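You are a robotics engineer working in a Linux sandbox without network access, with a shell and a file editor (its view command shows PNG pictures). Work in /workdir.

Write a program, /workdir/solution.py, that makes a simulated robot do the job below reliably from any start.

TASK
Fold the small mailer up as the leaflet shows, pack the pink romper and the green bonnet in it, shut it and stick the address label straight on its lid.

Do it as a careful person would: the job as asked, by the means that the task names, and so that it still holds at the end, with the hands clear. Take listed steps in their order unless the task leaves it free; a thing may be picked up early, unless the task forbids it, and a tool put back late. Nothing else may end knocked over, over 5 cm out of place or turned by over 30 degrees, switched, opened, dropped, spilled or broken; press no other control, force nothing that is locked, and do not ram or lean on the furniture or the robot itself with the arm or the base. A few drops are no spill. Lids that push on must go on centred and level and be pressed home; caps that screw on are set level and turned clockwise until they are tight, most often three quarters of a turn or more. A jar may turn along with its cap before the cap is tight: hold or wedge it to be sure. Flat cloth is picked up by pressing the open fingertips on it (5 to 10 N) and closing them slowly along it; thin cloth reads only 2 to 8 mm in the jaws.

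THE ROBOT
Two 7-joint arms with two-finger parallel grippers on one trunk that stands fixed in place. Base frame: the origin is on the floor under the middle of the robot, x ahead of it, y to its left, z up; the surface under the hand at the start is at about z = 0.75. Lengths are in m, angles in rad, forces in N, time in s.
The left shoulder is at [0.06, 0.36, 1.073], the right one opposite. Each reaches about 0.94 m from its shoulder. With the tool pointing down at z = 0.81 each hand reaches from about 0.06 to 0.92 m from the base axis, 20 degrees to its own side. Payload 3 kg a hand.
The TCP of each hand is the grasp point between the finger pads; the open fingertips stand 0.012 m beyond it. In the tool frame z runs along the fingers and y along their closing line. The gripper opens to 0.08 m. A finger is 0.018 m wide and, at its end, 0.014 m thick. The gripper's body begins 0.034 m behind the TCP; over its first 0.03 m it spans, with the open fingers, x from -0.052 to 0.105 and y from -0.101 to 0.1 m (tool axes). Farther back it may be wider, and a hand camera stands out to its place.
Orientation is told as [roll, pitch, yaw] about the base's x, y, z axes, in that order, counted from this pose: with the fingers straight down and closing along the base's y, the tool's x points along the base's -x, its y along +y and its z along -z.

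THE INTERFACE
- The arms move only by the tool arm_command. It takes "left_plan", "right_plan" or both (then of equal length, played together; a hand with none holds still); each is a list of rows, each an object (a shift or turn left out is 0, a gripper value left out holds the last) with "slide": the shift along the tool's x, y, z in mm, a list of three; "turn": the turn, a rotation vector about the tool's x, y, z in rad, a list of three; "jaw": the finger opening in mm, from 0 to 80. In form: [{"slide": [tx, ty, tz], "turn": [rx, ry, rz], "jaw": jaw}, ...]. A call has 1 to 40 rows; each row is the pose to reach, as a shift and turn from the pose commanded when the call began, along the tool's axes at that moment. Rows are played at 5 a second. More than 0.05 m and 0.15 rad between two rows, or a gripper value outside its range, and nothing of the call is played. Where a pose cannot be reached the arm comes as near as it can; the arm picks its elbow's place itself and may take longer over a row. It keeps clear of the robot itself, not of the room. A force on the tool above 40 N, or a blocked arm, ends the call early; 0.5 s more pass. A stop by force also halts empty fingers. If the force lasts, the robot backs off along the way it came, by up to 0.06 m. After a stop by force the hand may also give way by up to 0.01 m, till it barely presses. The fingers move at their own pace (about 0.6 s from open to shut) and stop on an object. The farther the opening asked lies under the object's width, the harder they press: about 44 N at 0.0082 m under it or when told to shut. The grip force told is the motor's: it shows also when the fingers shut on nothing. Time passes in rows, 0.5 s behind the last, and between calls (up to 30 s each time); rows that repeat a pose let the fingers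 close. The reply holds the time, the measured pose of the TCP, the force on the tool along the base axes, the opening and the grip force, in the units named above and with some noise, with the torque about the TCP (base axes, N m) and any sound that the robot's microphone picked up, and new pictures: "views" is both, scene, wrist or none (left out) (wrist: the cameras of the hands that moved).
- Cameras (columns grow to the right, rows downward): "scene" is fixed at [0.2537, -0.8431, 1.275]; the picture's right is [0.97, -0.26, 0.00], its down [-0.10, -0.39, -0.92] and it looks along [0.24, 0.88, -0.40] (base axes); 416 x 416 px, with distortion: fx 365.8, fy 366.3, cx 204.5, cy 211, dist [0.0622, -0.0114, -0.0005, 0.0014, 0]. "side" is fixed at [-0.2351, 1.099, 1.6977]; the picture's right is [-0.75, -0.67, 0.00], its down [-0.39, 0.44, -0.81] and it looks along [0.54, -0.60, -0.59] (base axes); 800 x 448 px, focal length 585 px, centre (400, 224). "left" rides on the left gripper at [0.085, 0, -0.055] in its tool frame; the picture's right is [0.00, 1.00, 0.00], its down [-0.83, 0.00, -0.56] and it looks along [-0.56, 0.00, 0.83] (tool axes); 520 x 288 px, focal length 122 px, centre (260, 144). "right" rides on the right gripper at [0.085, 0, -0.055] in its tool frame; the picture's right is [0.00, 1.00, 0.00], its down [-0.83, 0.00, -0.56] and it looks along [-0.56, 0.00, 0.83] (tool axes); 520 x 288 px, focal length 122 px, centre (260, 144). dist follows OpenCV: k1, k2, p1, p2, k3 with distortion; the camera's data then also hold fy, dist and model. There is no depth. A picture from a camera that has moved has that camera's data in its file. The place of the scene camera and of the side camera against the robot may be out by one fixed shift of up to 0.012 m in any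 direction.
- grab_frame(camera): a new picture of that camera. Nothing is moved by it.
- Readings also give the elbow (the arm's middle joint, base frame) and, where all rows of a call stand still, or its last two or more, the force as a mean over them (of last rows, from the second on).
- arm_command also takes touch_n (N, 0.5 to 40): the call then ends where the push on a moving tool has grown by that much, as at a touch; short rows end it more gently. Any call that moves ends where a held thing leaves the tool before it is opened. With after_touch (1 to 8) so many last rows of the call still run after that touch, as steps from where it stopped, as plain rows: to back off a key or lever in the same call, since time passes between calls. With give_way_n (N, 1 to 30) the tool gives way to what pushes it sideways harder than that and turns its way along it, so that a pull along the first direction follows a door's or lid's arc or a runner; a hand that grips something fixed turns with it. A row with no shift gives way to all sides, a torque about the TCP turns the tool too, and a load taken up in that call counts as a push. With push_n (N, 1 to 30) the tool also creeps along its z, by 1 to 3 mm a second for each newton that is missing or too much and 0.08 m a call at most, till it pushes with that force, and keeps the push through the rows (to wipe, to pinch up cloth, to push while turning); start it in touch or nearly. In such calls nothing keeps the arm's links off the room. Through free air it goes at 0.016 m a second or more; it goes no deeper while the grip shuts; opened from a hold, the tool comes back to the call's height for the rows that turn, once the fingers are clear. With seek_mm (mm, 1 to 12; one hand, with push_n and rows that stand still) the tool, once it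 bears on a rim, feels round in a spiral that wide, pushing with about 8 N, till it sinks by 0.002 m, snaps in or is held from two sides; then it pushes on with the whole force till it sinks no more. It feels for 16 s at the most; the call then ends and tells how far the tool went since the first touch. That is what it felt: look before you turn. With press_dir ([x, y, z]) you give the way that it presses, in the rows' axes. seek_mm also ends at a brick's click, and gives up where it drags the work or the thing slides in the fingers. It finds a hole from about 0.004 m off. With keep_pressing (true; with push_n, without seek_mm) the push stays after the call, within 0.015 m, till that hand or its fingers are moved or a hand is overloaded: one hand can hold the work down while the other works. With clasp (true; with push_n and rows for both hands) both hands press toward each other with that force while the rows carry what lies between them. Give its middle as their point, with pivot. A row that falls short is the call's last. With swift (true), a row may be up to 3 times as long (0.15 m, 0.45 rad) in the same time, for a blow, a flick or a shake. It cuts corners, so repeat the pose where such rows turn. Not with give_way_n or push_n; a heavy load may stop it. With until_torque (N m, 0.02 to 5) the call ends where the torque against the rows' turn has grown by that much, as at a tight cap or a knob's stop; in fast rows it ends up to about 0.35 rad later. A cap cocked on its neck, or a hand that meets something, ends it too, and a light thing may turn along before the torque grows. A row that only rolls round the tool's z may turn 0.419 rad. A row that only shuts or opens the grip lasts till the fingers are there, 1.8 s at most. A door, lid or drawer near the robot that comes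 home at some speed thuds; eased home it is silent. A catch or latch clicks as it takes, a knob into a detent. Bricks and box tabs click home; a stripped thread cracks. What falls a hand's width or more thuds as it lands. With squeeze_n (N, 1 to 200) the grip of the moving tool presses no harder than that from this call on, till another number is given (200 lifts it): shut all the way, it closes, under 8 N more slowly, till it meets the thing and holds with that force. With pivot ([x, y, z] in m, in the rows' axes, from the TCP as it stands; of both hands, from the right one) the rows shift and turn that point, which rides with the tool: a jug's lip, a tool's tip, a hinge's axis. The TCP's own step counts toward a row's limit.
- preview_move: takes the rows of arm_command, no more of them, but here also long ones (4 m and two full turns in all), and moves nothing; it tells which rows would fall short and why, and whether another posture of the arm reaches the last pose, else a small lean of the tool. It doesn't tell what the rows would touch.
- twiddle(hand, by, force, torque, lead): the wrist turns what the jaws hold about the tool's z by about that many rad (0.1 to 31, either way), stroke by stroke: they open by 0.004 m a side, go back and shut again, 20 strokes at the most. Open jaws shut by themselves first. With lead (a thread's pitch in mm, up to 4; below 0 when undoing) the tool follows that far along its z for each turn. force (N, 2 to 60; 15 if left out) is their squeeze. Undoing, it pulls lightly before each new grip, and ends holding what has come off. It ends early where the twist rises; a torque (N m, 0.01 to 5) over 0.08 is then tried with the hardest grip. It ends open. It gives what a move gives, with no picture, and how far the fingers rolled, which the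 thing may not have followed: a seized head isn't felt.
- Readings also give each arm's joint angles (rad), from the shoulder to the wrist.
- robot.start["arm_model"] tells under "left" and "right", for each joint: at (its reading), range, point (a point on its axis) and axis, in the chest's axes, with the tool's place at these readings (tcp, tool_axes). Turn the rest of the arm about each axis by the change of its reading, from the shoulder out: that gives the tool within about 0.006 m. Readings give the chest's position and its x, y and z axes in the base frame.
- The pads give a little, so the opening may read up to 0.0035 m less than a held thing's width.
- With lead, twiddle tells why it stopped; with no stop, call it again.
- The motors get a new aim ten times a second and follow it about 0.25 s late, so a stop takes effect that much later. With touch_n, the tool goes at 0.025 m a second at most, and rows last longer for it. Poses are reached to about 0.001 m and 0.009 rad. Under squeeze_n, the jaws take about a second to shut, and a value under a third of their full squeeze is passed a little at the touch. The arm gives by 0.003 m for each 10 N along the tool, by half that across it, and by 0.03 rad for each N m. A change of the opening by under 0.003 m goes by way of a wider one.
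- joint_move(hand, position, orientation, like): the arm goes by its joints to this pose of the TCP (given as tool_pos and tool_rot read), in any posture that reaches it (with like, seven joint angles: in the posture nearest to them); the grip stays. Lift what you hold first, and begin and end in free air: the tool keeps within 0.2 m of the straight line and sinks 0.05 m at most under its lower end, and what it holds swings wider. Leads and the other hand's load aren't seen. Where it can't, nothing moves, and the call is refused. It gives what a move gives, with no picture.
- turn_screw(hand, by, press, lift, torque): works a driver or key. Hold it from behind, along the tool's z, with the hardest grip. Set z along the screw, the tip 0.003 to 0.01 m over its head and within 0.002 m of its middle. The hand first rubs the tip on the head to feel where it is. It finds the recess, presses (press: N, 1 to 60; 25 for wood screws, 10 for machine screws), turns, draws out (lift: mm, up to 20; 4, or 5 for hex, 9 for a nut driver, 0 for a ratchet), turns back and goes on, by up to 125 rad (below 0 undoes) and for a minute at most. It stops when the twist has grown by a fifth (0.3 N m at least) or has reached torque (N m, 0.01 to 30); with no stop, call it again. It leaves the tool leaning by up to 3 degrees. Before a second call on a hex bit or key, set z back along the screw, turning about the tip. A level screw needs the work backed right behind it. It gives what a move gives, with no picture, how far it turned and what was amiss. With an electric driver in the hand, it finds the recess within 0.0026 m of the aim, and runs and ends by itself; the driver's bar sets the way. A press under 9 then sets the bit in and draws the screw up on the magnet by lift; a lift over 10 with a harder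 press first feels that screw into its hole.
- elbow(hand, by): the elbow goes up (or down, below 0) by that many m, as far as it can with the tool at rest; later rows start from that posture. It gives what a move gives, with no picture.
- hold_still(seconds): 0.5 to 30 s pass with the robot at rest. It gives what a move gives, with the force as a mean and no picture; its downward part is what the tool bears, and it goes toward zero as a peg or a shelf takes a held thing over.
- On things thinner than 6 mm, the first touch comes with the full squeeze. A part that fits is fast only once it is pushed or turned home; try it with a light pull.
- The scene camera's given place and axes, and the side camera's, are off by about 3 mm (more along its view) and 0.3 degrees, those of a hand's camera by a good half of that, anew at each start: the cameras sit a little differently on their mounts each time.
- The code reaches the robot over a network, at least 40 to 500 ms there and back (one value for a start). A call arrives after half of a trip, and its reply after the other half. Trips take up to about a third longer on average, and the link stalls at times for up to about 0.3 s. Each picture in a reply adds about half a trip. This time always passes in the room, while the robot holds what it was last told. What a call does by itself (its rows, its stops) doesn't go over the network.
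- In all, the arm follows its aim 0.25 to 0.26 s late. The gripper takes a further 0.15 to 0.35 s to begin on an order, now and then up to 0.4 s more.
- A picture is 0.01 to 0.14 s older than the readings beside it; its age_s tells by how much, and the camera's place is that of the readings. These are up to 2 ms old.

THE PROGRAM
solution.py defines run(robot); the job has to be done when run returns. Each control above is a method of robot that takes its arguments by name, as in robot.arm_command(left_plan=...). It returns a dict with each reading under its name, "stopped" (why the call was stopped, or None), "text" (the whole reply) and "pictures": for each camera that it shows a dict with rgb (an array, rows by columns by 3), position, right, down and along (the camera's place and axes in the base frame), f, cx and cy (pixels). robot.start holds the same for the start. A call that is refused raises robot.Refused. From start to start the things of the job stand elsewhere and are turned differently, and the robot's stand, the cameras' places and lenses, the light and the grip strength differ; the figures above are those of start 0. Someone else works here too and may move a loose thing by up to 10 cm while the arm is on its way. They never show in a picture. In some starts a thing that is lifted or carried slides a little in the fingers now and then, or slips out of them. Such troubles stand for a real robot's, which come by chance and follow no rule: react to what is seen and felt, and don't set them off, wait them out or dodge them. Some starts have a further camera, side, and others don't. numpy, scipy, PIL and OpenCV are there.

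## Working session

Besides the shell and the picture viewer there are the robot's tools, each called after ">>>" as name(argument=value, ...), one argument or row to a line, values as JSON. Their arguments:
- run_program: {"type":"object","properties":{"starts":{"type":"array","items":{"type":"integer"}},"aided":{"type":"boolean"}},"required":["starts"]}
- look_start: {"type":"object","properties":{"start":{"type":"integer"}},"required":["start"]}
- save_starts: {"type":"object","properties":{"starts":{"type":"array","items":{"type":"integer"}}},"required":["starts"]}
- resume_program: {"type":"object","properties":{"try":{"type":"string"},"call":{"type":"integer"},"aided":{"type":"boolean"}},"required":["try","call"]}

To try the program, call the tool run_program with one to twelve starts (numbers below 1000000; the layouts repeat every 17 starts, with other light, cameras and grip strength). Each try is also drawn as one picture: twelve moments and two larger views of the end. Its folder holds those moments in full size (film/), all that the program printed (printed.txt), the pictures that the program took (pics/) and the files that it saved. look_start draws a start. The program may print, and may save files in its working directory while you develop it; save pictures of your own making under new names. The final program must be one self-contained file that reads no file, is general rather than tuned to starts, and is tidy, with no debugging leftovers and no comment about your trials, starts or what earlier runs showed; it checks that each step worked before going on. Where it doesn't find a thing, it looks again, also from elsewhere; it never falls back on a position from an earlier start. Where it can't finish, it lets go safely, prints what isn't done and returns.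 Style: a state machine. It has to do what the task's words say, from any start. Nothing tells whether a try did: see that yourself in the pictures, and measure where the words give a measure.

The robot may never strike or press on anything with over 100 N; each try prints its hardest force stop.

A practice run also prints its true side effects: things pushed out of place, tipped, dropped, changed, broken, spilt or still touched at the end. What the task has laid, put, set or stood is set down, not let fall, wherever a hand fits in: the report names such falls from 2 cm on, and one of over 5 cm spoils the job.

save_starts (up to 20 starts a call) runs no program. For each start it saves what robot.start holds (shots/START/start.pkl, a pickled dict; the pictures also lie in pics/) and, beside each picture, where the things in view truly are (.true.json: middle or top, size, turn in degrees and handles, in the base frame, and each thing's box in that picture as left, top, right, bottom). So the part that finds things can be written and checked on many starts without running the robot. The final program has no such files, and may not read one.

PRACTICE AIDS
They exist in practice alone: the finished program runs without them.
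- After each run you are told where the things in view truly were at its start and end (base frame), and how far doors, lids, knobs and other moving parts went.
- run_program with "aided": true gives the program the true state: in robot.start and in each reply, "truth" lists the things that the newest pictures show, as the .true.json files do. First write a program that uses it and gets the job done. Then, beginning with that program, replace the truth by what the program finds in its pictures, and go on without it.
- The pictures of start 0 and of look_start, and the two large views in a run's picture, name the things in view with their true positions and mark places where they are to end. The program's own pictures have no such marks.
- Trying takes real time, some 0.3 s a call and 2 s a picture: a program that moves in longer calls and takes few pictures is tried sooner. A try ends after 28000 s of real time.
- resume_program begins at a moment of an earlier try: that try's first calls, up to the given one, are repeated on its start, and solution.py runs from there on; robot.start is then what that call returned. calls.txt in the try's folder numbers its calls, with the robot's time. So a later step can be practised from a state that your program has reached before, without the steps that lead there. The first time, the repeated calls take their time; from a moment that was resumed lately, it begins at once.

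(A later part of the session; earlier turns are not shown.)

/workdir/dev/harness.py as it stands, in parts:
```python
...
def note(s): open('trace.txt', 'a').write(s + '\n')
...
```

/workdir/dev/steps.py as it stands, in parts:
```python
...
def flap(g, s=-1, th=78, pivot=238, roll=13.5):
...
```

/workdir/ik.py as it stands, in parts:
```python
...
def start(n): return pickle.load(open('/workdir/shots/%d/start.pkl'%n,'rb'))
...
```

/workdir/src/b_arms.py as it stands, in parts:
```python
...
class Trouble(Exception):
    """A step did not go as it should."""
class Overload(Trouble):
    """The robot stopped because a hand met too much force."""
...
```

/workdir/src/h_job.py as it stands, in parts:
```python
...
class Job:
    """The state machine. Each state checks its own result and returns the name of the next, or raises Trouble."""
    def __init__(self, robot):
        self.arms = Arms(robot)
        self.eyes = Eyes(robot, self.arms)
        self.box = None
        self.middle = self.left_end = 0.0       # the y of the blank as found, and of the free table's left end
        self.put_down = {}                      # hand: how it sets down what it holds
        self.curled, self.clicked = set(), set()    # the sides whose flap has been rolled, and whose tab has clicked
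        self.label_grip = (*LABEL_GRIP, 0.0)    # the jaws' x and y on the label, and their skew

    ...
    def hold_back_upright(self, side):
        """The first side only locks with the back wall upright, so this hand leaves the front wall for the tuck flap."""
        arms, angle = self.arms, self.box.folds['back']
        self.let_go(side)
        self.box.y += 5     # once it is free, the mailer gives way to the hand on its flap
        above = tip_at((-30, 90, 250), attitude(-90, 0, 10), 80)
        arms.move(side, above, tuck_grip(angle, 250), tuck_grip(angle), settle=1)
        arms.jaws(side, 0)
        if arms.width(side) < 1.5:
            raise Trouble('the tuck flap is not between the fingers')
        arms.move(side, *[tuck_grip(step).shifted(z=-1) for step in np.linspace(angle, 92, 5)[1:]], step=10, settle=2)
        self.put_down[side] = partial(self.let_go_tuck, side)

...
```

```bash
cd /workdir && cat src/i_job2.py dev/harness.py tr.sh
```

```text
    # ---- the garments

    def pack_romper(self):
        self.pack('pink', 30)
        return 'pack_bonnet'

    def pack_bonnet(self):
        self.pack('green', 33)
        return 'crease_flaps'

    def pack(self, colour, height):
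        arms = self.arms
        arms.move(RIGHT, lookout(-20, 235, 215))
        if self.is_packed(colour):
            return
        self.pick_garment(colour)
        arms.frame = self.box

        def held(x, y, z):
            return tip_at((x, y, z), attitude(lean=13))
        arms.move(LEFT, held(-22, 170, 175), held(-7, 15, 175), settle=1)
        if arms.width(LEFT) < 1:
            raise Trouble(f'the {colour} garment slipped from the fingers')
        arms.move(LEFT, held(-5, 15, height + 55), held(-3, 28, height + 22), held(-2, 36, height), step=20, settle=2)
        arms.jaws(LEFT, 44)
        del self.put_down[LEFT]
        arms.move(LEFT, held(-7, 34, 110), held(-30, 40, 180), step=25)
        if not self.is_packed(colour):
            raise Trouble(f'the {colour} garment is not in the mailer')
        self.look(front=3, back=3)

    def is_packed(self, colour):
        self.arms.move(LEFT, lookout(-10, 40, 215), settle=2)
        return self.eyes.packed(colour, self.box)

    def seek_garment(self, colour):
        arms, edge = self.arms, self.eyes.table_edge
        arms.frame = BASE
        for x, y in ((190, 370), (170, 500), (260, 180)):
            place = Frame(edge.x + x, self.middle + y)
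            arms.move(LEFT, lookout(min(place.x + 40, 655), place.y - 40, 260), settle=2)
            ends = self.eyes.garment(colour, place, 250)
            if ends and np.linalg.norm(ends[0].origin - self.box.origin) > HALF_WIDTH + 25:
                return ends
        raise Trouble(f'the {colour} garment is not to be seen')

    def pick_garment(self, colour):
        """Presses the open fingers on one end of the garment and shuts them along it."""
        arms = self.arms
        for _ in range(4):
            arms.frame = self.end_in_reach(self.seek_garment(colour))
            arms.move(LEFT, garment_pinch(150), garment_pinch(40), settle=2)
            garment = self.eyes.garment_at(colour, arms.frame)
            if garment:
                arms.frame = garment
                if self.pinch_up():
                    self.put_down[LEFT] = partial(self.put_garment_back, garment)
                    arms.shift(LEFT, (0, 0, 130))
                    return
            arms.move(LEFT, arms.aimed(LEFT).shifted(z=110).opened(78))
        raise Trouble(f'the {colour} garment could not be picked up')

    def end_in_reach(self, ends):
        for end in ends:
            self.arms.frame = end
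            if self.arms.reaches(LEFT, [garment_pinch(z) for z in (150, 40, 4)]):
                return end
        raise Trouble('the garment is out of reach')

    def pinch_up(self):
        arms = self.arms
        arms.move(LEFT, garment_pinch(22), step=12, settle=1)
        if not arms.move(LEFT, garment_pinch(4), step=3, touch_n=3):
            return False
        arms.jaws(LEFT, 78, 78, 78, 62, 46, 30, 15, 0, 0, push_n=10)
        arms.shift(LEFT, (0, 0, 40), step=15, settle=1)
        return arms.width(LEFT) > 1

    def put_garment_back(self, place):
        arms = self.arms
        if arms.width(LEFT) > 1:
            arms.frame = place
            here = arms.aimed(LEFT)
            arms.move(LEFT, here.shifted(z=max(0.0, 190 - here.tcp[2])), garment_pinch(175).opened(0))
            arms.move(LEFT, garment_pinch(22).opened(0), garment_pinch(22), step=20, settle=2)

    # ---- the lid

    def crease_flaps(self):
        """The right hand holds the front wall while the left folds the lid's tuck flap and its left wing."""
        arms = self.arms
        self.look_from_above(front=3, back=3, lid=3)
        grip = (88, 50.0, 57.0, 35.0)
        self.park(LEFT)
        self.hold_wall(RIGHT, *grip, jaw=26)
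        self.carry(RIGHT, wall_grip(*grip), WORK_X - 5, float(np.clip(-25, self.middle - 45, self.middle + 75)))
        lid = Lid(self.box.folds['back'])
        start = lid.tuck_push(0, 22)
        arms.move(LEFT, tip_at((-20, 90, 270), start.axes, 0), start.shifted(z=65), start, settle=1)
        arms.move(LEFT, *[lid.tuck_push(fold) for fold in (0, 15, 30, 45, 60, 75, 90, 100, 112, 121)], step=8, settle=2)
        arms.move(LEFT, lid.tuck_push(100), lid.tuck_push(80), lid.tuck_push(52), lid.tuck_push(52, 25), step=25)
        arms.move(LEFT, arms.aimed(LEFT).shifted(5, 25, 30), tip_at((30, 130, 270), attitude()))
        self.crease_wing(LEFT, lid)
        self.let_go(RIGHT)
        arms.shift(RIGHT, (-30, 60, 40))
        self.expect(LEFT, tuck=58, wing=88)
        self.look_from_above(LEFT, back=3, lid=4, tuck=10, wing=12)
        if self.box.folds['tuck'] < 40 or self.fold(LEFT, 'wing') < 65:
            raise Trouble("the lid's tuck flap or left wing did not stay folded")
        return 'crease_right_wing'

    def crease_right_wing(self):
        arms = self.arms
        self.park(RIGHT)
        arms.move(LEFT, edge_pin(-110, 170), edge_pin(-90, 85), edge_pin(-49, 76), settle=1)
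        arms.move(LEFT, edge_pin(-49, 66), step=3)
        arms.pin(LEFT, 14)
        self.crease_wing(RIGHT, Lid(self.box.folds['back']))
        arms.unpin(LEFT)
        arms.shift(LEFT, (-50, 0, 10), (-60, 40, 110))
        self.expect(RIGHT, wing=88)
        self.look_from_above(RIGHT, back=3, lid=4, tuck=6, wing=12)
        if self.fold(RIGHT, 'wing') < 65:
            raise Trouble("the lid's right wing did not stay folded")
        return 'shut'

    def crease_wing(self, side, lid):
        arms, start = self.arms, lid.wing_push(0, gap=24)
        arms.move(side, start.shifted(0, 75, 70), start.shifted(0, 40, 20), start, settle=1)
        arms.move(side, *[lid.wing_push(fold) for fold in range(0, 106, 15)],
                  lid.wing_push(120, 39), lid.wing_push(132, 36), lid.wing_push(142, 34), step=8, settle=1)
        arms.move(side, lid.wing_push(153, 32), step=4, settle=2)
        arms.wait(20)
        clear = lid.wing_push(70, gap=25)
        arms.move(side, lid.wing_push(140, 34), *[lid.wing_push(fold) for fold in (120, 95, 70)],
                  clear, clear.shifted(-10, 50, 50), step=25)

    def shut(self):
        """The right hand pins the mailer. The left pinches the tuck flap, carries it down inside and presses."""
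        arms, folds = self.arms, self.box.folds
        lid, tip, rest = Lid(91), folds['back'] + folds['lid'] - 90, folds['tuck']
        self.pin_side()
        start = lid.front_finger(tip, rest, -25, 14)
        arms.move(LEFT, start.shifted(-20, 30, 70), start.shifted(0, 0, 25), start, settle=2)
        arms.move(LEFT, *[lid.front_finger(*step, -25) for step in (
            (tip, rest), (7, rest + 4), (11, max(70, rest + 9)), (13, max(82, rest + 16)))], step=4)
        arms.move(LEFT, lid.front_finger(14, 93, -27), step=4, settle=1)
        arms.move(LEFT, lid.pinch(18, 35).opened(46), step=4, settle=1)
        arms.jaws(LEFT, 35, settle=1)
        arms.move(LEFT, *[lid.pinch(tip, 35) for tip in (24, 30, 38, 46, 54)], lid.rear_finger(60, 24, 35),
                  step=5, settle=1)
        arms.move(LEFT, *[lid.rear_finger(tip, lean, 35, 30, out) for tip, lean, out in (
            (66, 24, 0), (70, 20, 0), (75, 14, 0), (80, 6, 0), (85, -4, 1), (89, -8, 2))], step=4, turn=4, settle=2)
        arms.pin(LEFT, 12)
        arms.wait(30)
        arms.unpin(LEFT)
        arms.shift(LEFT, (0, 0, 25), (0, 20, 110), step=20)
        self.unpin_side()
        self.expect(back=90, lid=91, tuck=88)
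        self.look_from_above(front=3, lid=8)
        if self.lid_gap() > 14:
            raise Trouble('the lid did not stay shut')
        return 'pick_label'

    def pin_side(self):
        arms = self.arms
        self.park(LEFT)
        self.park(RIGHT)
        arms.move(RIGHT, side_pin(190).shifted(-20, 50), side_pin(110).shifted(y=20), side_pin(78), settle=2)
        arms.move(RIGHT, side_pin(67), step=3)
        arms.pin(RIGHT, 24)

    def unpin_side(self):
        self.arms.unpin(RIGHT)
        self.arms.shift(RIGHT, (0, 20, 30), (0, 50, 110))

    def lid_gap(self):
        return max(0.0, LID * cos(self.box.folds['back'] + self.box.folds['lid'] - 90))

    # ---- the label

    def seek_label(self):
        """The label's frame on its feeder."""
        arms, edge = self.arms, self.eyes.table_edge
        for x, y in ((125, 375), (200, 450), (200, 250)):
            place = arms.frame = Frame(edge.x + x, self.middle - y)
            arms.move(RIGHT, lookout(60, -30, 230), settle=2)
            label = self.eyes.label('right', place, 130, 44, LABEL_HEIGHT)
            if label:
                arms.frame = label
                arms.move(RIGHT, lookout(50, 0, 150), settle=2)
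                label = self.eyes.label('right', label, 110, 24, LABEL_HEIGHT)
            if label:
                return label
        raise Trouble('the label is not to be seen')

    def pick_label(self):
        """Pinches the label's free end from the side and lifts it as the jaws shut."""
        arms = self.arms
        self.park(RIGHT)
        label = arms.frame = self.seek_label()
        arms.home(RIGHT, HOME.shifted(0, 80, 30))

        def pinch(y, z, jaw, slope=38):
            return label_pinch((LABEL_GRIP[0], y, z), slope, jaw, skew)
        for skew in (0, 10, -12, -24):
            if arms.reaches(RIGHT, [pinch(70, 170, 34), pinch(55, 89, 34), pinch(17.5, 62, 34), pinch(14, 170, 0, 50)]):
                break
        else:
            raise Trouble('the label is out of reach')
        arms.move(RIGHT, pinch(70, 170, 34), pinch(55, 89, 34), settle=2)
        seen = self.eyes.label('right', label, 15, 8, LABEL_HEIGHT)
        if not seen or np.linalg.norm(seen.origin - label.origin) > 7:
            raise Trouble('the label has moved')
        arms.move(RIGHT, pinch(17.5, 62, 34), step=12, settle=2)
        arms.move(RIGHT, pinch(17.5, 66, 24), pinch(17.5, 69, 24), settle=3)
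        arms.move(RIGHT, pinch(17.5, 74, 14), pinch(16.5, 86, 7), pinch(13.5, 100, 0), pinch(10.5, 110, 0), settle=4)
        arms.move(RIGHT, pinch(10.5, 175, 0, 50), step=15, settle=1)
        self.label_grip = (*LABEL_GRIP, skew)
        return 'lay_label'

    def label_pose(self, slope, y, rise):
        """The right hand's pose with the label square to the mailer, its bend at `y` and `rise` above the lid."""
        x, grip, skew = self.label_grip
        behind = grip - LABEL_BEND
        held = (x, y + behind * cos(slope), LID_TOP + rise + behind * sin(slope))
        return label_pinch(held, slope, 0, skew, GRIP_DEPTH)

    def measure_label_grip(self):
        """The left camera looks how the label sits in the right hand. Tells by how much it had turned, or None."""
        x, y, skew = self.label_grip
        hand = self.arms.measured(RIGHT)
        axes = hand.axes @ attitude(0, skew, -90).T @ rot('x', -3)
        plane = Plane(hand.point((0, 0, FINGERTIP[2] - GRIP_DEPTH)) + axes @ (-x, y, 0), axes)
        found = self.eyes.held_label('left', plane)
        if not found:
            return None
        x, y, _ = (x - found[0], -y - found[1], 0) @ rot('z', found[2])
        self.label_grip = (x, -y, skew + found[2])
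        return abs(found[2])

    def lay_label(self):
        """Rolls the label onto the lid with the jaws shut, so that it cannot turn; presses; peels the finger off."""
        arms, pose = self.arms, self.label_pose
        arms.frame = self.box
        arms.move(LEFT, lookout(40, 150, 200), lookout(40, 140, 135))
        arms.move(RIGHT, pose(50, -4, 100), settle=2)
        for _ in range(3):
            if arms.width(RIGHT) > 1.5:
                arms.jaws(RIGHT, 24, 24, 24, 0, settle=4)
        for _ in range(3):
            arms.move(RIGHT, pose(50, -4, 45), settle=3)
            turned = self.measure_label_grip()
            if turned is None:
                arms.shift(RIGHT, (0, 30, 90))
                return 'rub_label' if self.label_on_lid() else 'pick_label'
            if turned < 2:
                break
        arms.move(LEFT, lookout(40, 280, 240))
        arms.move(RIGHT, pose(50, -4, 29), pose(70, 3, 25), pose(90, 7, 23), pose(98, 8, 22), step=4, settle=2)
        if not arms.move(RIGHT, pose(98, 8.5, -14), step=1.5, touch_n=4):
            raise Trouble('the lid was not felt')
        press = {'push_n': 8, 'press_dir': arms.downward(RIGHT)}
        arms.move(RIGHT, settle=5, **press)
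        for openings in (4, 8), (12, 16), (20, 25), (30, 35, 40, 45, 50, 55, 60):
            here = arms.aimed(RIGHT)
            arms.move(RIGHT, *[Pose(here.point((0, (jaw - here.jaw) / 2, 0)), here.axes, jaw) for jaw in openings],
                      settle=3, **press)
        arms.shift(RIGHT, (0, 0, 30), (0, 30, 100), step=15)
        return 'rub_label'

    def label_on_lid(self):
        self.look_from_above(lid=4)
        return self.eyes.label('left', self.box, 40, 24, LID_TOP + self.lid_gap() / 2)

    def rub_label(self):
        arms, label = self.arms, self.label_on_lid()
        if not label:
            return 'lay_label'
        top = LID_TOP + self.lid_gap() / 2
        arms.move(RIGHT, lookout(-20, 290, 230))
        arms.frame = label
        arms.move(LEFT, tip_at((31, 0, 130), attitude()))
        for jaw, x in product((0, 29), (31, 10, -10, -31)):
            arms.move(LEFT, tip_at((x, 0, top + 14), attitude(), jaw), settle=2)
            arms.move(LEFT, tip_at((x, 0, LID_TOP - 8), attitude()), step=3, touch_n=5)
            arms.move(LEFT, settle=4, push_n=9)
            arms.shift(LEFT, (0, 0, 18))
        arms.shift(LEFT, (0, 30, 100))
        if not self.label_on_lid():
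            raise Trouble('the label has come off the lid')
        return 'square_walls'

    def square_walls(self):
        """Shutting and pressing spread the back and front walls a little; this sets them upright again."""
        arms = self.arms
        self.pin_side()
        for press in back_press, front_press:
            arms.move(LEFT, press(26, 150), press(26, 100), settle=1)
            arms.move(LEFT, press(24, 54), press(13, 54), step=12)
            arms.move(LEFT, press(-2.5, 54), step=1.5, settle=2, touch_n=6)
            arms.move(LEFT, press(15, 57), press(15, 150), step=20)
        self.unpin_side()
        label = self.label_on_lid()
        if not label or self.lid_gap() > 14:
            raise Trouble('the label or the lid has come up again')
        askew = abs(label.yaw - self.box.yaw)
        print('The mailer is packed, shut and labelled.' if askew < 6 else
              f'Not done: the label is not straight, but sticks {askew:.0f} degrees askew.')
        return None

    # ---- the machine

    def clear_hands(self):
        """After trouble: brings both hands clear of the work, setting down what they hold."""
        free, holding = [side for side in SIDE if side not in self.put_down], list(self.put_down)
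        for side in free + holding + free:
            self.arms.frame = self.box or BASE
            if side in self.put_down:
                with suppress(Trouble):
                    self.let_go(side)
            with suppress(Trouble):
                self.arms.withdraw(side)

    def run(self, state='survey'):
        visits, in_doubt = Counter(), None
        while state:
            visits[state] += 1
            if visits[state] > MOST_VISITS:
                left_to_do = list(STATES.values())[list(STATES).index(state):]
                print('Not done: ' + '; '.join(what for what, _ in left_to_do) + '.')
                return
            try:
                if in_doubt is not None:
                    self.look_from_above(**in_doubt)
                state, in_doubt = getattr(self, state)(), None
            except Trouble as trouble:
                what, in_doubt = STATES[state]
                print(f'Could not {what}: {trouble}.')
                self.clear_hands()


def run(robot):
    Job(robot).run()


# ======================================================================================= development harness
import json, pickle, sys, time, traceback
TRUE_NAME = {'small mailer': 'floor', 'front wall': 'front', 'back wall': 'back', 'lid': 'lid', 'tuck flap': 'tuck'}
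for _s in ('left', 'right'):
    for _a, _b in (('front ear', 'front ear'), ('back ear', 'back ear'), ('lid wing', 'wing'), ('outer wall', 'outer'), ('wall top', 'top'), ('inner wall', 'inner')):
        TRUE_NAME[_s + ' ' + _a] = _s + ' ' + _b
_ab = lambda n: ''.join(w[0] for w in n.split()) if ' ' in n else {'lid': 'LID'}.get(n, n[:2])
def note(s): open('trace.txt', 'a').write(s + '\n')
def truth_of(r): return {t['name'].replace('small mailer ', ''): t for t in r.get('truth') or []}

def true_mailer(T, like):
    m = like.copy()
    for n, t in T.items():
        if n in TRUE_NAME and 'now' in t: m.folds[TRUE_NAME[n]] = t['now']
    if 'yaw' in T.get('small mailer', {}): m.folds['floor'] = T['small mailer']['tilt']; m.yaw = (T['small mailer']['yaw'] + 180) % 180 - 90
    for _ in range(2):
        P = Mailer(0, 0, m.yaw, m.folds).panel_places(); A, W = [], []
        for n, t in T.items():
            k = TRUE_NAME.get(n)
            if k in ('floor', 'front', 'back', 'left outer', 'right outer') or (k and 'ear' not in k and 'wing' not in k and abs(m.folds[PANELS[k][0]]) < 1 and abs(m.folds[PANELS[PANELS[k][0]][0] or 'floor']) < 1 and m.folds['floor'] < 1 and m.folds['back'] < 1):
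                h = PANELS[k][1]; A.append((P[k][0] @ (*h, 1.25) + P[k][1])[:2]); W.append(np.array(t.get('pivot', t['centre'])[:2]) * 1000)
        if not A: return m
        A, W = np.array(A), np.array(W); a, w = A - A.mean(0), W - W.mean(0)
        m.x, m.y = W.mean(0) - A.mean(0)
        if len(A) > 2: m.yaw += math.degrees(math.atan2((a[:, 0] * w[:, 1] - a[:, 1] * w[:, 0]).sum(), (a * w).sum()))
    return m

def folds_text(T):
    s = ' '.join('%s%.0f' % (_ab(TRUE_NAME[n]), t['now']) for n, t in sorted(T.items(), key=lambda p: TRUE_NAME.get(p[0], '')) if n in TRUE_NAME and 'now' in t and abs(t['now']) > 0.6)
    if 'yaw' in T.get('small mailer', {}):
        m = T['small mailer']; s += ' box(%.0f %.0f %.0f) y%.0f t%d' % (*(np.array(m['centre']) * 1000 - (0, 0, 751)), (m['yaw'] + 180) % 180 - 90, m['tilt'])
    return s

class Proxy:
    def __init__(self, robot, calls):
        self._robot, self.start, self.Refused, self.calls, self.job = robot, robot.start, robot.Refused, calls, None
        self.T = {}; self.said = self.state = ''
    def __getattr__(self, name):
        f = getattr(self._robot, name)
        def call(**kw):
            where = []; fr = sys._getframe(1)
            while fr:
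                if isinstance(fr.f_locals.get('self'), Job): where.append('%s:%d' % (fr.f_code.co_name, fr.f_lineno))
                fr = fr.f_back
            try: r = f(**kw)
            except self.Refused as e:
                note('   REFUSED %s %s' % (name, e)); raise
            self.calls += 1
            self.T = truth_of(r)
            if name == 'grab_frame': self.frames.append((self.calls, kw['camera'], self.T)); return r
            s = '%d t%.0f %s %s' % (self.calls, r.get('t', 0), where[0] if where else '', '' if name == 'arm_command' else name)
            if name == 'preview_move': note(s + ' ' + r['text'][:200].replace('\n', ' ')); return r
            F = self.job.arms.frame
            open('joints.txt', 'a').write('%d %s %s %s %s\n' % (self.calls, r['left_joint angles'], r['left_elbow'], r['right_joint angles'], r['right_elbow']))
            for side, h in SIDE.items():
                R = Rotation.from_euler('xyz', r[h + '_tool_rot']).as_matrix() @ DOWN
                p = F.from_base(np.array(r[h + '_tool_pos']) * 1000 + R @ FINGERTIP); force = np.array(r[h + '_wrist_force']) @ F.axes
                if h + '_plan' in kw or kw.get('hand') == h or np.linalg.norm(force) > 2:
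                    s += ' %s(%.1f %.1f %.1f)F(%.0f %.0f %.0f)w%.1f' % (h[0].upper() if h + '_plan' in kw else h[0], *p, *force, r[h + '_width'] * 1000)
            if r['stopped']: s += ' STOP ' + r['stopped'][:150]
            for l in r['text'].split('\n'):
                if 'heard' in l or 'out of reach' in l: s += ' | ' + l[:220]
            ft = folds_text(self.T); t = self.T.get('address label')
            if t and 'label' in self.state: ft += ' lab(%.0f %.0f %.0f) y%.0f t%s' % (*(np.array(t['centre']) * 1000 - (0, 0, 750)), t.get('yaw', 999) + 90, t.get('tilt'))
            if ft != self.said: s += '  [' + ft + ']'; self.said = ft
            note(s)
            return r
        return call

def plain(m): return m and (m.x, m.y, m.yaw, dict(getattr(m, 'folds', {})))

class DevEyes(Eyes):
    log = []
    def views(self, *cameras):
        self.robot.frames = []
        hands = [tuple(self.arms.measured(side).opened(self.arms.width(side))) for side in SIDE]
        views = super().views(*cameras)
        self.T = {}
        for v, (n, c, T) in zip(views, self.robot.frames):
            v.rec = (n, c, hands, v.mount.copy(), plain(self.table_edge)); self.T.update(T)
        self.last_views = views
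        return views
    def record(self, kind, views, **kw):
        self.log.append(dict(kind=kind, state=self.robot.state, views=[v.rec for v in views], truth=self.T, **kw)); pickle.dump(self.log, open('looks.pkl', 'wb'))
    def calibrate(self, blank, views):
        got = super().calibrate(blank, views); self.record('calibrate', views, got=plain(got))
        if self.T:
            t = true_mailer(self.T, got); note('   CAL err %.1f %.1f %.1f' % (got.x - t.x, got.y - t.y, got.yaw - t.yaw))
        return got
    def mailer(self, expected, views, folds, *more, **kw):
        t0 = time.process_time()
        try: got = super().mailer(expected, views, folds, *more, **kw)
        except Trouble as e:
            got = None; error = e
        self.record('mailer', views, expected=plain(expected), folds=folds, got=plain(got), more=(more, kw))
        s = '   LOOK %d %.1fs' % (views[0].rec[0], time.process_time() - t0)
        if not self.T:
            if not got: raise error
            note(s + ' (%.1f %.1f %.1f) mis %.3f ' % (got.x, got.y, got.yaw, mismatch(got, views)) + ' '.join('%s%.0f' % (_ab(n), got.folds[n]) for n in folds)); return got
        t = true_mailer(self.T, expected); bad = not got
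        if got:
            e = (*(got.origin - t.origin)[:2], got.yaw - t.yaw); fe = {n: got.folds[n] - t.folds[n] for n in folds}
            s += ' err(%.1f %.1f %.1f) mis %.3f/%.3f ' % (*e, mismatch(got, views), mismatch(t, views)) + ' '.join('%s%+.0f' % (_ab(n), v) for n, v in fe.items())
            bad = math.hypot(*e[:2]) > 3.5 or abs(e[2]) > 1.5 or any(abs(v) > (5 if n in ('front', 'back', 'lid', 'floor') else 10) for n, v in fe.items())
        note(s + (' FALLBACK' if bad and FALL else '') + '  true(%.1f %.1f %.1f) %s' % (t.x, t.y, t.yaw, folds_text(self.T)))
        if bad and FALL: return Mailer(t.x, t.y, t.yaw, {**expected.folds, **{n: t.folds[n] for n in folds}})
        if not got: raise error
        return got
    def garment(self, colour, near, span):
        got = super().garment(colour, near, span); self.record('garment', self.last_views, colour=colour, near=plain(near), span=span, got=got and plain(got[0]))
        t = self.T.get({'pink': 'pink romper', 'green': 'green bonnet'}[colour])
        note('   GARMENT %s got %s true %s' % (colour, got and np.round(plain(got[0])[:3]), t and (t['centre'], t.get('yaw', 90) - 90, t.get('tilt'))))
        return got
    def garment_at(self, colour, place):
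        got = super().garment_at(colour, place); self.record('garment', self.last_views, colour=colour, near=plain(place), span=120, got=plain(got))
        t = self.T.get({'pink': 'pink romper', 'green': 'green bonnet'}[colour])
        note('   GARMENT AT %s got %s true %s' % (colour, got and np.round(plain(got)[:3]), t and (t['centre'], t.get('yaw', 90) - 90, t.get('tilt'))))
        return got
    def packed(self, colour, box):
        got = super().packed(colour, box); self.record('packed', self.last_views, colour=colour, box=plain(box), got=got)
        note('   PACKED %s %.0f %s' % (colour, got, [(np.round(box.from_base(np.array(t['centre']) * 1000)).tolist(), t.get('yaw', 90) - 90, t.get('tilt'), t.get('foot_top_z')) for n, t in self.T.items() if n in ('pink romper', 'green bonnet')]))
        return got
    def said(self, plane, got, **kw):
        self.record('label', self.last_views, plane=(plane.origin, plane.axes), got=got, **kw)
        t = self.T.get('address label')
        note('   LABEL got %s true %s' % (got and np.round(got, 1), t and (np.round((np.array(t['centre']) * 1000 - plane.origin) @ plane.axes, 1).tolist(), round(t.get('yaw', 999) + 90 - heading(*plane.axes[:2, 0]), 1), t.get('tilt'))))
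    def label(self, camera, near, span, turn, height):
        got = super().label(camera, near, span, turn, height)
        self.said(near, got and (*near.from_base(got.origin)[:2], got.yaw - near.yaw), span=span, turn=turn, height=height)
        return got
    def held_label(self, camera, plane):
        got = super().held_label(camera, plane); self.said(plane, got, span=18, turn=24, height=0)
        return got

def snapshot(job):
    keep = {k: v for k, v in vars(job).items() if k not in ('arms', 'eyes', 'box', 'put_down') and isinstance(v, (int, float, str, bool, dict, list, tuple))}
    return json.loads(json.dumps(dict(box=plain(job.box), mounts={c: m.tolist() for c, m in job.eyes.mounts.items()}, edge=plain(job.eyes.table_edge),
                jaws=[job.arms.aims[s].jaw for s in SIDE], keep=keep), default=float))

def run(robot):
    R = None
    if robot.start['t'] > 0:
        here = np.r_[robot.start['left_tool_pos'], robot.start['right_tool_pos']]
        R = min(RESUMES, key=lambda r: abs(r['t'] - robot.start['t']) * 0.001 + np.linalg.norm(here - r['at']))
    proxy = Proxy(robot, R['call'] if R else 0)
    job = proxy.job = Job(proxy); job.eyes = DevEyes(proxy, job.arms)
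    if R:
        job.place_box(Mailer(*R['box'])); job.eyes.table_edge = Frame(*R['edge'][:3]); vars(job).update(R['keep'])
        for c, m in R['mounts'].items(): job.eyes.mounts[c][:] = m
        for s, j in zip(SIDE, R['jaws']): job.arms.aims[s] = job.arms.aims[s].opened(j)
    saved, clock = [], time.time()
    class Done(BaseException): pass
    def wrap(name):
        f = getattr(job, name)
        def state():
            proxy.state = name; r = job.arms.reply
            note('== %s call %d t=%.0f wall %.0f' % (name, proxy.calls, r['t'], time.time() - clock))
            if job.box:
                saved.append(dict(snapshot(job), state=name, call=proxy.calls, t=r['t'], at=list(r['left_tool_pos']) + list(r['right_tool_pos']))); json.dump(saved, open('states.json', 'w'))
            if name == STOP_AT: raise Done
            try: return f()
            except Trouble as e:
                note('!! TROUBLE ' + str(e)); print('TROUBLE', name, proxy.calls, str(e)[:140])
                if not RECOVER: job.eyes.views(*ALL_CAMERAS); note('   ' + folds_text(job.eyes.T)); raise Done
                raise
        setattr(job, name, state)
    for name in STATE_NAMES: wrap(name)
    try: job.run(R['state']) if R else job.run()
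    except Done: pass
    except Exception: note(traceback.format_exc()); print(traceback.format_exc()[-400:])
    print('END', proxy.state, 't=%.0f wall=%.0f' % (job.arms.reply['t'], time.time() - clock))
#!/bin/bash
# tr.sh RUN FROM [TO]: compact trace
sed -n "/$2/,/${3:-NEVER}/p" runs/$1/trace.txt | sed -E 's/ (lbe|lfe|rbe|rfe|li|lo|lt|ri|ro|rt)-?[0-9]+\b//g; s/: the force on the tool changed by as much as was asked[^[]*/ touch /; s/F\((-?[01]) (-?[01]) (-?[01])\)//g; s/look_from_above/lfa/' | grep -v "lfa.*joint_move" | cut -c1-${W:-200}
```

```bash
cd /workdir && cat src/b_arms.py src/g_paths.py
```

```text
# ---------------------------------------------------------------------------------------------------- the arms

HOME = Pose(np.array([520.0, 220.0, 270.0]), attitude())
HOME_JOINTS = [0.15, 0.05, 0.15, 2.25, 0.0, 0.85, 0.3]
BASE = Frame()


class Trouble(Exception):
    """A step did not go as it should."""


class Overload(Trouble):
    """The robot stopped because a hand met too much force."""


class Arms:
    """Moves the hands along poses given in `frame`, and reads what they feel."""

    def __init__(self, robot):
        self.robot, self.reply, self.frame = robot, robot.start, BASE
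        self.aims = {side: self.measured(side)._replace(jaw=min(80.0, self.width(side))) for side in SIDE}
        self.pressing, self.heard = set(), set()

    def reading(self, side, name):
        return np.array(self.reply[f'{SIDE[side]}_{name}'], float)

    def measured(self, side):
        axes = Rotation.from_euler('xyz', self.reading(side, 'tool_rot')).as_matrix() @ DOWN
        return Pose(self.reading(side, 'tool_pos') * 1000, axes)

    def resync(self, side):
        self.aims[side] = self.measured(side).opened(self.aims[side].jaw)

    def aimed(self, side):
        return self.frame.pose_from_base(side, self.aims[side])

    def actual(self, side):
        return self.frame.pose_from_base(side, self.measured(side))

    def width(self, side):
        return float(self.reading(side, 'width')) * 1000

    def force(self, side):
        return self.reading(side, 'wrist_force') @ self.frame.axes * (1, side, 1)

    def inmost_first(self):
        return sorted(SIDE, key=lambda side: side * self.reading(side, 'tool_pos')[1])

    def downward(self, side):
        return (-self.aims[side].axes[2]).tolist()

    def rows(self, side, poses, step, turn):
        """The path through poses of the base frame, cut into rows that are short enough."""
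        last, rows = self.aims[side], []
        for pose in poses:
            jaw = last.jaw if pose.jaw is None else pose.jaw
            shift, spin = pose.tcp - last.tcp, Rotation.from_matrix(last.axes.T @ pose.axes).as_rotvec()
            count = math.ceil(max(1, np.linalg.norm(shift) / step, math.degrees(np.linalg.norm(spin)) / turn) - 1e-3)
            for k in np.arange(1, count + 1) / count:
                rows.append(Pose(last.tcp + shift * k, last.axes @ Rotation.from_rotvec(spin * k).as_matrix(), jaw))
            last = pose.opened(jaw)
        return rows

    def plans(self, paths):
        plans = {}
        for side, rows in paths.items():
            tcp, axes, jaw = self.aims[side]
            held = all(row.jaw == jaw > 0 for row in rows) and abs(self.width(side) - jaw) < 3
            plans[SIDE[side] + '_plan'] = [
                {'slide': ((row.tcp - tcp) @ axes).round(3).tolist(),
                 'turn': Rotation.from_matrix(axes.T @ row.axes).as_rotvec().round(5).tolist(),
                 **({} if held else {'jaw': float(np.clip(row.jaw, 0, 80))})} for row in rows]
        return plans

    def play(self, paths, **options):
        """One call. Tells how it ended: None, 'touch', or 'slip' where the robot missed a thing in its jaws."""
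        try:
            self.reply = self.robot.arm_command(**self.plans(paths), **options)
        except self.robot.Refused as refusal:
            raise Trouble(f'a move was refused: {refusal}') from None
        self.pressing -= set(paths)
        if 'click' in self.reply['text']:
            self.heard.add('click')
        self.aims.update({side: rows[-1] for side, rows in paths.items()})
        stop, short = self.reply['stopped'], 'out of reach' in self.reply['text']
        for side in SIDE:
            if stop or short or (side in paths and 'push_n' in options):
                self.resync(side)
        if short:
            raise Trouble('a hand could not reach its place')
        if not stop:
            return None
        if 'as much as was asked' in stop:
            return 'touch'
        if 'left the tool' in stop:
            return 'slip'
        raise Overload(stop) if 'passed its limit' in stop else Trouble(stop)

    def move_both(self, paths, step=45.0, turn=8.0, settle=0, **options):
        """Plays a path for each hand named, then `settle` rows at rest. Tells whether a touch ended it."""
        paths = {side: [self.frame.pose_to_base(side, pose) for pose in poses] or [self.aims[side]]
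                 for side, poses in paths.items()}
        others = {side: [self.aims[side]] for side in SIDE if side not in paths and side not in self.pressing}
        slips = 0
        while any(paths.values()):
            paths = {side: self.rows(side, poses, step, turn) for side, poses in paths.items()}
            count, settle = max(map(len, paths.values())) + settle, 0
            paths = {side: rows + rows[-1:] * (count - len(rows)) for side, rows in paths.items()}
            ending, done = self.play({side: rows[:40] for side, rows in paths.items()}, **options), 40
            if ending == 'touch':
                return True
            if ending == 'slip':
                slips += 1
                if slips > 5:
                    raise Trouble('the grip keeps giving way')
                row = re.search(r'row (\d+)', self.reply['stopped'])
                done = min(int(row[1]) if row else 40, count) - 1
                if others:
                    self.play(others)
            paths = {side: rows[done:] for side, rows in paths.items()}
        return False

    def move(self, side, *poses, **how):
        return self.move_both({side: poses}, **how)

    def shift(self, side, *shifts, **how):
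        here = self.aimed(side)
        return self.move(side, *[here.shifted(*shift) for shift in shifts], **how)

    def jaws(self, side, *openings, **how):
        here = self.aimed(side)
        return self.move(side, *[here.opened(jaw) for jaw in openings], **how)

    def pin(self, side, force):
        """Presses straight down, and goes on pressing until this hand is moved again."""
        self.move(side, settle=4, push_n=force, keep_pressing=True, press_dir=self.downward(side))
        self.pressing.add(side)
        if self.force(side)[2] < force / 2:
            raise Trouble(f'the {SIDE[side]} hand found nothing to press on')

    def unpin(self, side):
        self.shift(side, (0, 0, 16), settle=2)
        self.resync(side)

    def withdraw(self, side):
        """Wherever a hand is: frees the card in its jaws, draws it back along its fingers and lifts it."""
        self.resync(side)
        if self.aims[side].jaw < 1.5 < self.width(side):
            self.jaws(side, self.width(side) + 22, settle=2, squeeze_n=200)
        here = self.aimed(side)
        back = here._replace(tcp=here.point((0, 0, -45)))
        if here.tcp[2] < 240:
            self.move(side, back, back.shifted(z=max(0.0, 240 - back.tcp[2])), step=20, squeeze_n=200)

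    def wait(self, seconds):
        self.reply = self.robot.hold_still(seconds=seconds)

    def reaches(self, side, poses):
        rows = [self.frame.pose_to_base(side, pose.opened(40)) for pose in poses]
        return 'fall short' not in self.robot.preview_move(**self.plans({side: rows}))['text']

    def home(self, side, pose=HOME):
        """Brings an arm that is in free air to a pose of the base frame, with its elbow up."""
        tcp, axes, _ = BASE.pose_to_base(side, pose)
        try:
            self.reply = self.robot.joint_move(
                hand=SIDE[side], position=(tcp / 1000).round(4).tolist(), like=HOME_JOINTS,
                orientation=Rotation.from_matrix(axes @ DOWN).as_euler('xyz').round(4).tolist())
        except self.robot.Refused as refusal:
            raise Trouble(f'a move was refused: {refusal}') from None
        self.pressing.discard(side)
        self.resync(side)
        if self.reply['stopped']:
            raise Trouble(self.reply['stopped'])
# ------------------------------------------------------------------------------- poses of a hand at the mailer

def lookout(x, y, z, jaw=0.0):
    """A pose from which the hand's camera looks straight down."""
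    return tip_at((x, y, z), attitude(lean=-30), jaw)


def flap_hook(way, gap, z):
    """Shut fingertips at the side flap's back edge (way 1) or front edge (way -1), `gap` short of it."""
    return against(np.array([way * (44.3 + gap), 200, z]), np.array([way, 0, 0]), attitude(yaw=60))


def floor_pin(x, z, lean):
    return tip_at((x, 45, z), attitude(lean=lean), 80, (-9, 0, 12))


def flap_pin(rocked):
    """Open fingertips on the side flap, which rocks with the floor about the back crease."""
    return tip_at((89 - 89 * cos(rocked), 200, CARD + 89 * sin(rocked)), attitude(-90, 0, 15), 66, (9, 0, 12))


def front_push(crease, angle, depth, radius=None):
    """One finger, `depth` above its end, on the card ahead of the crease at x = `crease`, raised by `angle`."""
    radius = radius or crease - FRONT_EDGE
    point = (crease - radius * cos(angle) - 1.25 * sin(angle), 105, 1.25 + radius * sin(angle) - 1.25 * cos(angle))
    return tip_at(point, attitude(lean=22), 80, (-9, 0, 12 - depth))


def front_nudge(x, z):
    """The open fingers' far corners at `x`: they push straight, one on either side of the middle."""
    return tip_at((x, 0, z), attitude(lean=15), 80, (-9, 0, 12))


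def back_push(angle, depth, radius, y, lean=0.0):
    """Shut fingers, `depth` above their end, behind the lid and the tuck flap, raised by `angle` with the back wall."""
    point = (HALF_DEPTH + radius * cos(angle) + 1.25 * sin(angle), y, 1.25 + radius * sin(angle) - 1.25 * cos(angle))
    lean = np.interp(angle, (35, 55, 92, 116), (lean, 0, 0, -12))
    return tip_at(point, attitude(0, lean, 15), 0, (9, 0, 12 - depth))


def wall_grip(angle, radius=38.0, y=70.0, tilt=10.0):
    """Fingers on either side of the front wall, their ends `radius` from its crease."""
    point = (-HALF_DEPTH - radius * cos(angle), y + (radius - 38) * sin(tilt) / cos(tilt), 1.25 + radius * sin(angle))
    return tip_at(point, rot('y', angle - 90) @ attitude(-90, 0, tilt))


def tuck_grip(angle, radius=197.0):
    """Fingers on either side of the tuck flap while it stands in line with the back wall."""
    return tip_at((HALF_DEPTH + radius * cos(angle), 60, 1.25 + radius * sin(angle)),
                  rot('y', 90 - angle) @ attitude(-90, 0, 10))


def ear_face(wall, wall_angle, radius, fold, out, gap=0.0):
    """A point off the outer face of an ear of the back wall (1) or front wall (-1), and the face's normal."""
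    up = np.array([wall * cos(wall_angle), 0, sin(wall_angle)])
    inward, side = np.array([-wall * sin(wall_angle), 0, cos(wall_angle)]), np.array([0.0, 1.0, 0.0])
    normal = side * sin(fold) - inward * cos(fold)
    hinge = (wall * HALF_DEPTH, 100, 1.25) + radius * up
    return hinge + out * (side * cos(fold) + inward * sin(fold)) + (1.25 + gap) * normal, normal


def front_ear_path(wall_angle):
    def finger(fold, out, corner, gap=0):
        return tip_at(ear_face(-1, wall_angle, 29, fold, out, gap)[0], attitude(lean=8), 0, (corner, -15, 12))
    return ([finger(0, 35, -9, gap) for gap in (14, 3)] + [finger(fold, 35, -9) for fold in (5, 15, 35, 55)]
            + [finger(75, 36, -9), finger(90, 42, -9)] + [finger(fold, 26, 9) for fold in (105, 120, 130)])


def back_ear_paths(wall_angle, give):
    """Two strokes: from the side, under the lid's wing, and then from above. The wall gives way to the push."""
    def low(fold, yields=0, out=36, gap=0):
        return against(*ear_face(1, wall_angle + yields * give, 36, fold, out, gap), attitude(83, 21, 55))

    def high(fold, yields=0, out=36, gap=0):
        return against(*ear_face(1, wall_angle + yields * give, 33, fold, out, gap), attitude(10, 22), 80, -1)
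    return ([low(0, 0, 50, 14), low(0, 0, 36, 14), low(0, 0, 36, 4), low(4, 10), low(12, 17), low(30, 15),
             low(50, 12), low(70, 6), low(88)],
            [high(45, 0, 56, 10), high(45, 0, 38, 8), high(55, 2), high(70, 4), high(90), high(105, -3),
             high(120, -5, 34), high(130, -7, 32), high(138, -8, 32)])


def scoop(y, z):
    return tip_at((0, y, z), attitude(90, 0, 38), 0, (9, 0, 12))


def under_flap(angle, yaw, tilt, radius, x):
    """Shut fingertips under the side flap, which is raised by `angle`."""
    gap = 1.25 + (9 * abs(sin(yaw)) + 15 * abs(cos(yaw))) * sin(min(90, angle + tilt))
    point = (x, HALF_WIDTH + radius * cos(angle) + gap * sin(angle), 1.25 + radius * sin(angle) - gap * cos(angle))
    return tip_at(point, attitude(yaw, 0, tilt), 0)


def roller(y, z, jaw):
    """The inner finger's pad at `y`; the other finger stays outside the side wall."""
    return tip_at((-12, y + jaw / 2, z), attitude(), jaw)


def curl_sweep(y, z, tilt, jaw):
    """The outer finger's pad at `y`, on the side wall. The tilt keeps the inner finger above the curled flap."""
    return tip_at((-12, y, z), attitude(tilt=tilt), jaw, (0, jaw / 2, 12))


def edge_pin(x, z):
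    return tip_at((x, 52, z), attitude(lean=5), 40)


def side_pin(z):
    """The far finger's end on the side wall, clear of the lid's wing. The other finger hangs free."""
    return tip_at((-16, 104.5, z), attitude(-90, -20, 22), 80, (-3.5, 54, 12))


def front_press(out, z):
    """The side of the shut fingers, `out` from where the front wall's outer face should be."""
    return against(np.array([-HALF_DEPTH - CARD / 2 - out, 0.0, z]), np.array([-1.0, 0.0, 0.0]), attitude(-90, 10))


def back_press(out, z):
    """The far finger's pad, `out` from where the back wall's outer face should be. The other finger clears the lid."""
    return tip_at((HALF_DEPTH + CARD / 2 + out, 0, z), attitude(-90, -22), 80, (0, 41.3, 12))


class Lid:
    """Places on the lid and its flaps. `tip` is how far the lid has come down from upright."""

    def __init__(self, back_wall):
        self.hinge = np.array([HALF_DEPTH + WALL * cos(back_wall), 0, 1.25 + WALL * sin(back_wall)])

    def point(self, tip, along, out=0.0):
        return self.hinge + (out * cos(tip) - along * sin(tip), 0, along * cos(tip) + out * sin(tip))

    def tuck_face(self, tip, fold, along, gap=0.0):
        normal = np.array([cos(tip + fold), 0, sin(tip + fold)])
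        return self.point(tip, LID) + along * np.array([-normal[2], 0, normal[0]]) + (1.25 + gap) * normal, normal

    def tuck_push(self, fold, gap=0.0):
        return against(*self.tuck_face(0, fold, 46, gap), attitude(-90, 0, 5)).shifted(y=30)

    def wing_push(self, fold, out=42.0, gap=0.0):
        normal = np.array([cos(fold), sin(fold), 0])
        point = self.point(0, 46) + (-out * sin(fold), 91.5 + out * cos(fold), 0) + (1.25 + gap) * normal
        return against(point, normal, attitude(83, 21, 55))

    def front_finger(self, tip, fold, lean, gap=0.0):
        """Astride the ridge between lid and tuck flap, with the front finger on the flap."""
        return tip_at(self.tuck_face(tip, fold, 31, gap)[0], attitude(-90, lean), 46, (0, -24.3, 12))

    def rear_finger(self, tip, lean, jaw, back=31.0, out=0.0):
        """Astride the ridge, with the rear finger on the lid, `back` from the ridge."""
        return tip_at(self.point(tip, LID - back, 1.25 + out), attitude(-90, lean), jaw, (0, jaw / 2 + 1.3, 12))

    def pinch(self, tip, jaw):
        """Astride the ridge, with both fingers on the card: the opening sets the fold of the tuck flap."""
        return self.rear_finger(tip, tip - math.degrees(math.asin(jaw / 66.4)), jaw)


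def garment_pinch(z):
    """In the garment's frame: the open fingers on its axis, one on the garment and one past its far end."""
    return tip_at((0, 48, z), attitude(), 78)


def label_pinch(point, slope, jaw, skew, depth=0.0):
    """The hand at the label's side edge. The point is on the lower finger's pad, `depth` from its end."""
    return tip_at(point, attitude(0, skew, 90 - slope), jaw, (0, jaw / 2, 12 - depth))
```

```bash
cd /workdir && python3 - <<'E'
import re
p='src/h_job.py'; s=open(p).read()
s=s.replace('''"""The first side only locks with the back wall upright, so this hand leaves the front wall for the tuck flap."""''','''"""The first side only locks with the back wall upright, so this hand changes over to the tuck flap."""''')
s=s.replace('''        self.curled, self.clicked = set(), set()    # the sides whose flap has been rolled, and whose tab has clicked
''','''        self.curled = set()                     # the sides whose flap has been rolled
        self.clicked = set()                    # the sides whose tab has clicked home
''')
open(p,'w').write(s)
E
cat > /tmp/inject.py <<'E'

# ---- dev-only fault injection
_pinch = Job.pinch_side
def _inject(self, side, y):
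    y = _pinch(self, side, y)
    done = vars(self).setdefault('injected', [])
    if side not in done:
        done.append(side)
        mode = int(round(abs(self.arms.robot.start['left_tool_pos'][0]) * 1e4) + (side > 0)) % 3
        note('   INJECT side %d mode %d' % (side, mode))
        if mode == 0: raise Overload('injected overload')
        raise Trouble('injected trouble')
    return y
Job.pinch_side = _inject
E
python3 build.py fall=0 recover=1 extra=/tmp/inject.py && awk 'length>120' src/*.py; cat mock.py | head -80; cat dev/audit.py
```

```text
"""logic check: a robot that follows perfectly, with stubbed eyes"""
import sys, os, numpy as np, importlib.util
from scipy.spatial.transform import Rotation as Rot
spec = importlib.util.spec_from_file_location('S', '/workdir/solution.py'); S = importlib.util.module_from_spec(spec); spec.loader.exec_module(S)
sys.path.insert(0, '/workdir/dev'); import data
os.makedirs('/tmp/mock', exist_ok=True); os.chdir('/tmp/mock'); open('trace.txt', 'w')
n = int(sys.argv[1]) if len(sys.argv) > 1 else 9
P, T = data.survey(n)
class Robot:
    class Refused(Exception): pass
    def __init__(s):
        s.t = 0; s.p = {'left': (np.array([.43, .54, .99]), S.DOWN), 'right': (np.array([.67, 0, 1.0]), S.DOWN)}; s.w = {'left': 80, 'right': 80}; s.f = 0; s.start = s.reply(); s.k = 0
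    def reply(s, stopped=None):
        r = {'t': s.t, 'stopped': stopped, 'text': 'heard: click'}
        for h, (p, R) in s.p.items():
            r.update({h + '_tool_pos': p.tolist(), h + '_tool_rot': Rot.from_matrix(R @ S.DOWN).as_euler('xyz').tolist(), h + '_width': max(2.5, s.w[h]) / 1000, h + '_wrist_force': [0, 0, s.f], h + '_wrist_torque': [0, 0, 0], h + '_finger_force': 5, h + '_joint angles': [0] * 7, h + '_elbow': [0] * 3})
        return r
    def arm_command(s, **kw):
        n = set()
        for h in s.p:
            rows = kw.get(h + '_plan')
            if not rows: continue
            n.add(len(rows)); assert 1 <= len(rows) <= 40
            a, A = np.zeros(3), np.eye(3)
            for r in rows:
                b, B = np.array(r['slide']), Rot.from_rotvec(r['turn']).as_matrix()
                assert np.linalg.norm(b - a) <= 50 and Rot.from_matrix(A.T @ B).magnitude() <= .15; a, A = b, B
            p, R = s.p[h]; s.p[h] = (p + R @ a / 1000, R @ A); s.w[h] = rows[-1].get('jaw', s.w[h])
        assert len(n) == 1
        s.t += n.pop() / 5 + .8
        if 'push_n' in kw: s.f = kw['push_n']
        return s.reply('the push grew by as much as was asked' if 'touch_n' in kw else None)
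    def joint_move(s, hand, position, orientation, like):
        s.p[hand] = (np.array(position), Rot.from_euler('xyz', orientation).as_matrix() @ S.DOWN); s.t += 2.5; return s.reply()
    def hold_still(s, seconds): s.t += seconds; return s.reply()
    def preview_move(s, **kw): return {'text': 'fine'}
    def grab_frame(s, camera):
        s.t += .3
        order = {'left': [0, 3, 5], 'right': [1, 4, 6], 'scene': [2]}[camera]; s.k = getattr(s, camera, 0); setattr(s, camera, s.k + 1)
        return dict(s.reply(), pictures={camera: P[order[min(s.k, len(order) - 1)]][2]})
def mailer(self, expected, views, folds, *a, **k): return expected.copy()
S.Eyes.mailer = mailer
S.find_garment = lambda view, colour, near, span: S.Frame(500, 330, -50)
import itertools; _p = itertools.cycle((0, 4000)); S.Eyes.packed = lambda *a: next(_p)
S.fit_bag = lambda view, colour, guess: (guess, 1.0); S.tinted_area = lambda *a: 4000
S.find_label = lambda *a: (1, 1, 1)
S.run(Robot())
"""replays the mock run and reports hand-hand and hand-obstacle clearances"""
import sys, os, re, numpy as np, importlib.util
sys.path.insert(0,'/workdir/dev'); import obst
from scipy.spatial import cKDTree
from scipy.spatial.transform import Rotation as Rot
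g={}; exec(open('/workdir/clear.py').read(),g); hand_pts=g['hand_pts']
def record(n, patch=None):
    src=open('/workdir/mock.py').read().replace("S.run(Robot())","")
    sys.argv=['mock',str(n)]; M={}; exec(src,M); S=M['S']; R=M['Robot'](); log=[]
    O=obst.things(n)
    def garment(view,colour,near,span):
        t=O.get({'pink':'pink romper','green':'green bonnet'}[colour]) or O.get('pink romper') or O['green bonnet']; return S.Frame(t['centre'][0]*1000,t['centre'][1]*1000,t['yaw']-90)
    S.find_garment=garment
    L=O['address label']
    def label(view,plane,span,turn,height=0.0):
        if abs(height-75)<.1:
            p=plane.from_base(np.array(L['centre'])*1000); return (p[0],p[1],(L['yaw']+180)%180-90-plane.yaw)
        return (0.,0.,0.)
    S.find_label=label
    def where():
        fr=sys._getframe(2); w=[]
        while fr:
            if isinstance(fr.f_locals.get('self'),S.Job): w.append('%s:%d'%(fr.f_code.co_name,fr.f_lineno)); job=fr.f_locals['self']
            fr=fr.f_back
        return w[0]+'<'+w[-2].split(':')[0], job.box and job.box.copy()
    ac,jm=R.arm_command,R.joint_move
    def arm_command(**kw):
        w=where(); P=dict(R.p); W=dict(R.w)
        for k in range(max(len(kw.get(h+'_plan',())) for h in P)):
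            row={}
            for h in P:
                p,A=P[h]
                if h+'_plan' in kw:
                    r=kw[h+'_plan'][k]; W[h]=r.get('jaw',W[h]); p,A=p+A@r['slide']/1000,A@Rot.from_rotvec(r['turn']).as_matrix()
                row[h]=(p*1000,A,W[h])
            log.append((w,row))
        return ac(**kw)
    def joint_move(**kw):
        w=where(); P=dict(R.p); r=jm(**kw)
        for s in np.linspace(0,1,12):
            log.append((w,{h:(1000*(P[h][0]*(1-s)+R.p[h][0]*s),P[h][1]@Rot.from_rotvec(s*Rot.from_matrix(P[h][1].T@R.p[h][1]).as_rotvec()).as_matrix(),R.w[h]) for h in P}))
        return r
    R.arm_command,R.joint_move=arm_command,joint_move
    S.run(R); return S,log
_c={}
def pts(pose,side=1):
    j=round(pose[2]/4)*4,side
    if j not in _c:
        d=hand_pts(*j); _c[j]=(np.vstack([q[::2] for q in d.values()]),np.concatenate([[k]*len(q[::2]) for k,q in d.items()]))
    return _c[j][0]@pose[1].T+pose[0],_c[j][1]
def audit(n,hands=True,lim=22):
    S,log=record(n); O=obst.obstacles(n); H={}; B={}; last=None
    for (w,box),row in log:
        key=tuple(np.round(np.r_[row['left'][0],row['right'][0],row['left'][1][0],row['right'][1][0]],1))
        if key==last: continue
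        last=key; P={h:pts(row[h],1 if h=='left' else -1) for h in row}
        if hands and np.linalg.norm(row['left'][0]-row['right'][0])<420:
            d,i=cKDTree(P['right'][0]).query(P['left'][0],distance_upper_bound=lim)
            if np.isfinite(d).any():
                k=d.argmin()
                if d[k]<H.get(w,(99,))[0]: H[w]=(d[k],P['left'][1][k],P['right'][1][i[k]])
        for h in P:
            for name,t in O.items():
                if ('pack' in w and name in('pink romper','green bonnet')) or ('label' in w and 'feeder' in name) or (name in('pink romper','green bonnet') and re.search('crease_[fr]|shut|label',w)): continue
                c=np.array([*t['centre'][:2],np.mean(t['foot_top_z'])])*1000; half=np.array([*t['size'][:2],np.ptp(t['foot_top_z'])])*500
                if np.linalg.norm(row[h][0]-c)>520: continue
                d=np.linalg.norm(np.maximum(0,abs((P[h][0]-c)@S.rot('z',t.get('yaw',0)))-half),axis=1); k=d.argmin()
                if d[k]<min(lim-7,B.get((w,name),(99,))[0]): B[w,name]=(d[k],h[0],P[h][1][k])
    for w,v in H.items(): print('  hands',w,'%.0f'%v[0],*v[1:])
    for w,v in B.items(): print('  ',*w,'%.0f'%v[0],*v[1:])
if __name__=='__main__':
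    args=sys.argv[1:]
    for i,n in enumerate(args): print('layout',n); audit(int(n),hands=i==0)
```

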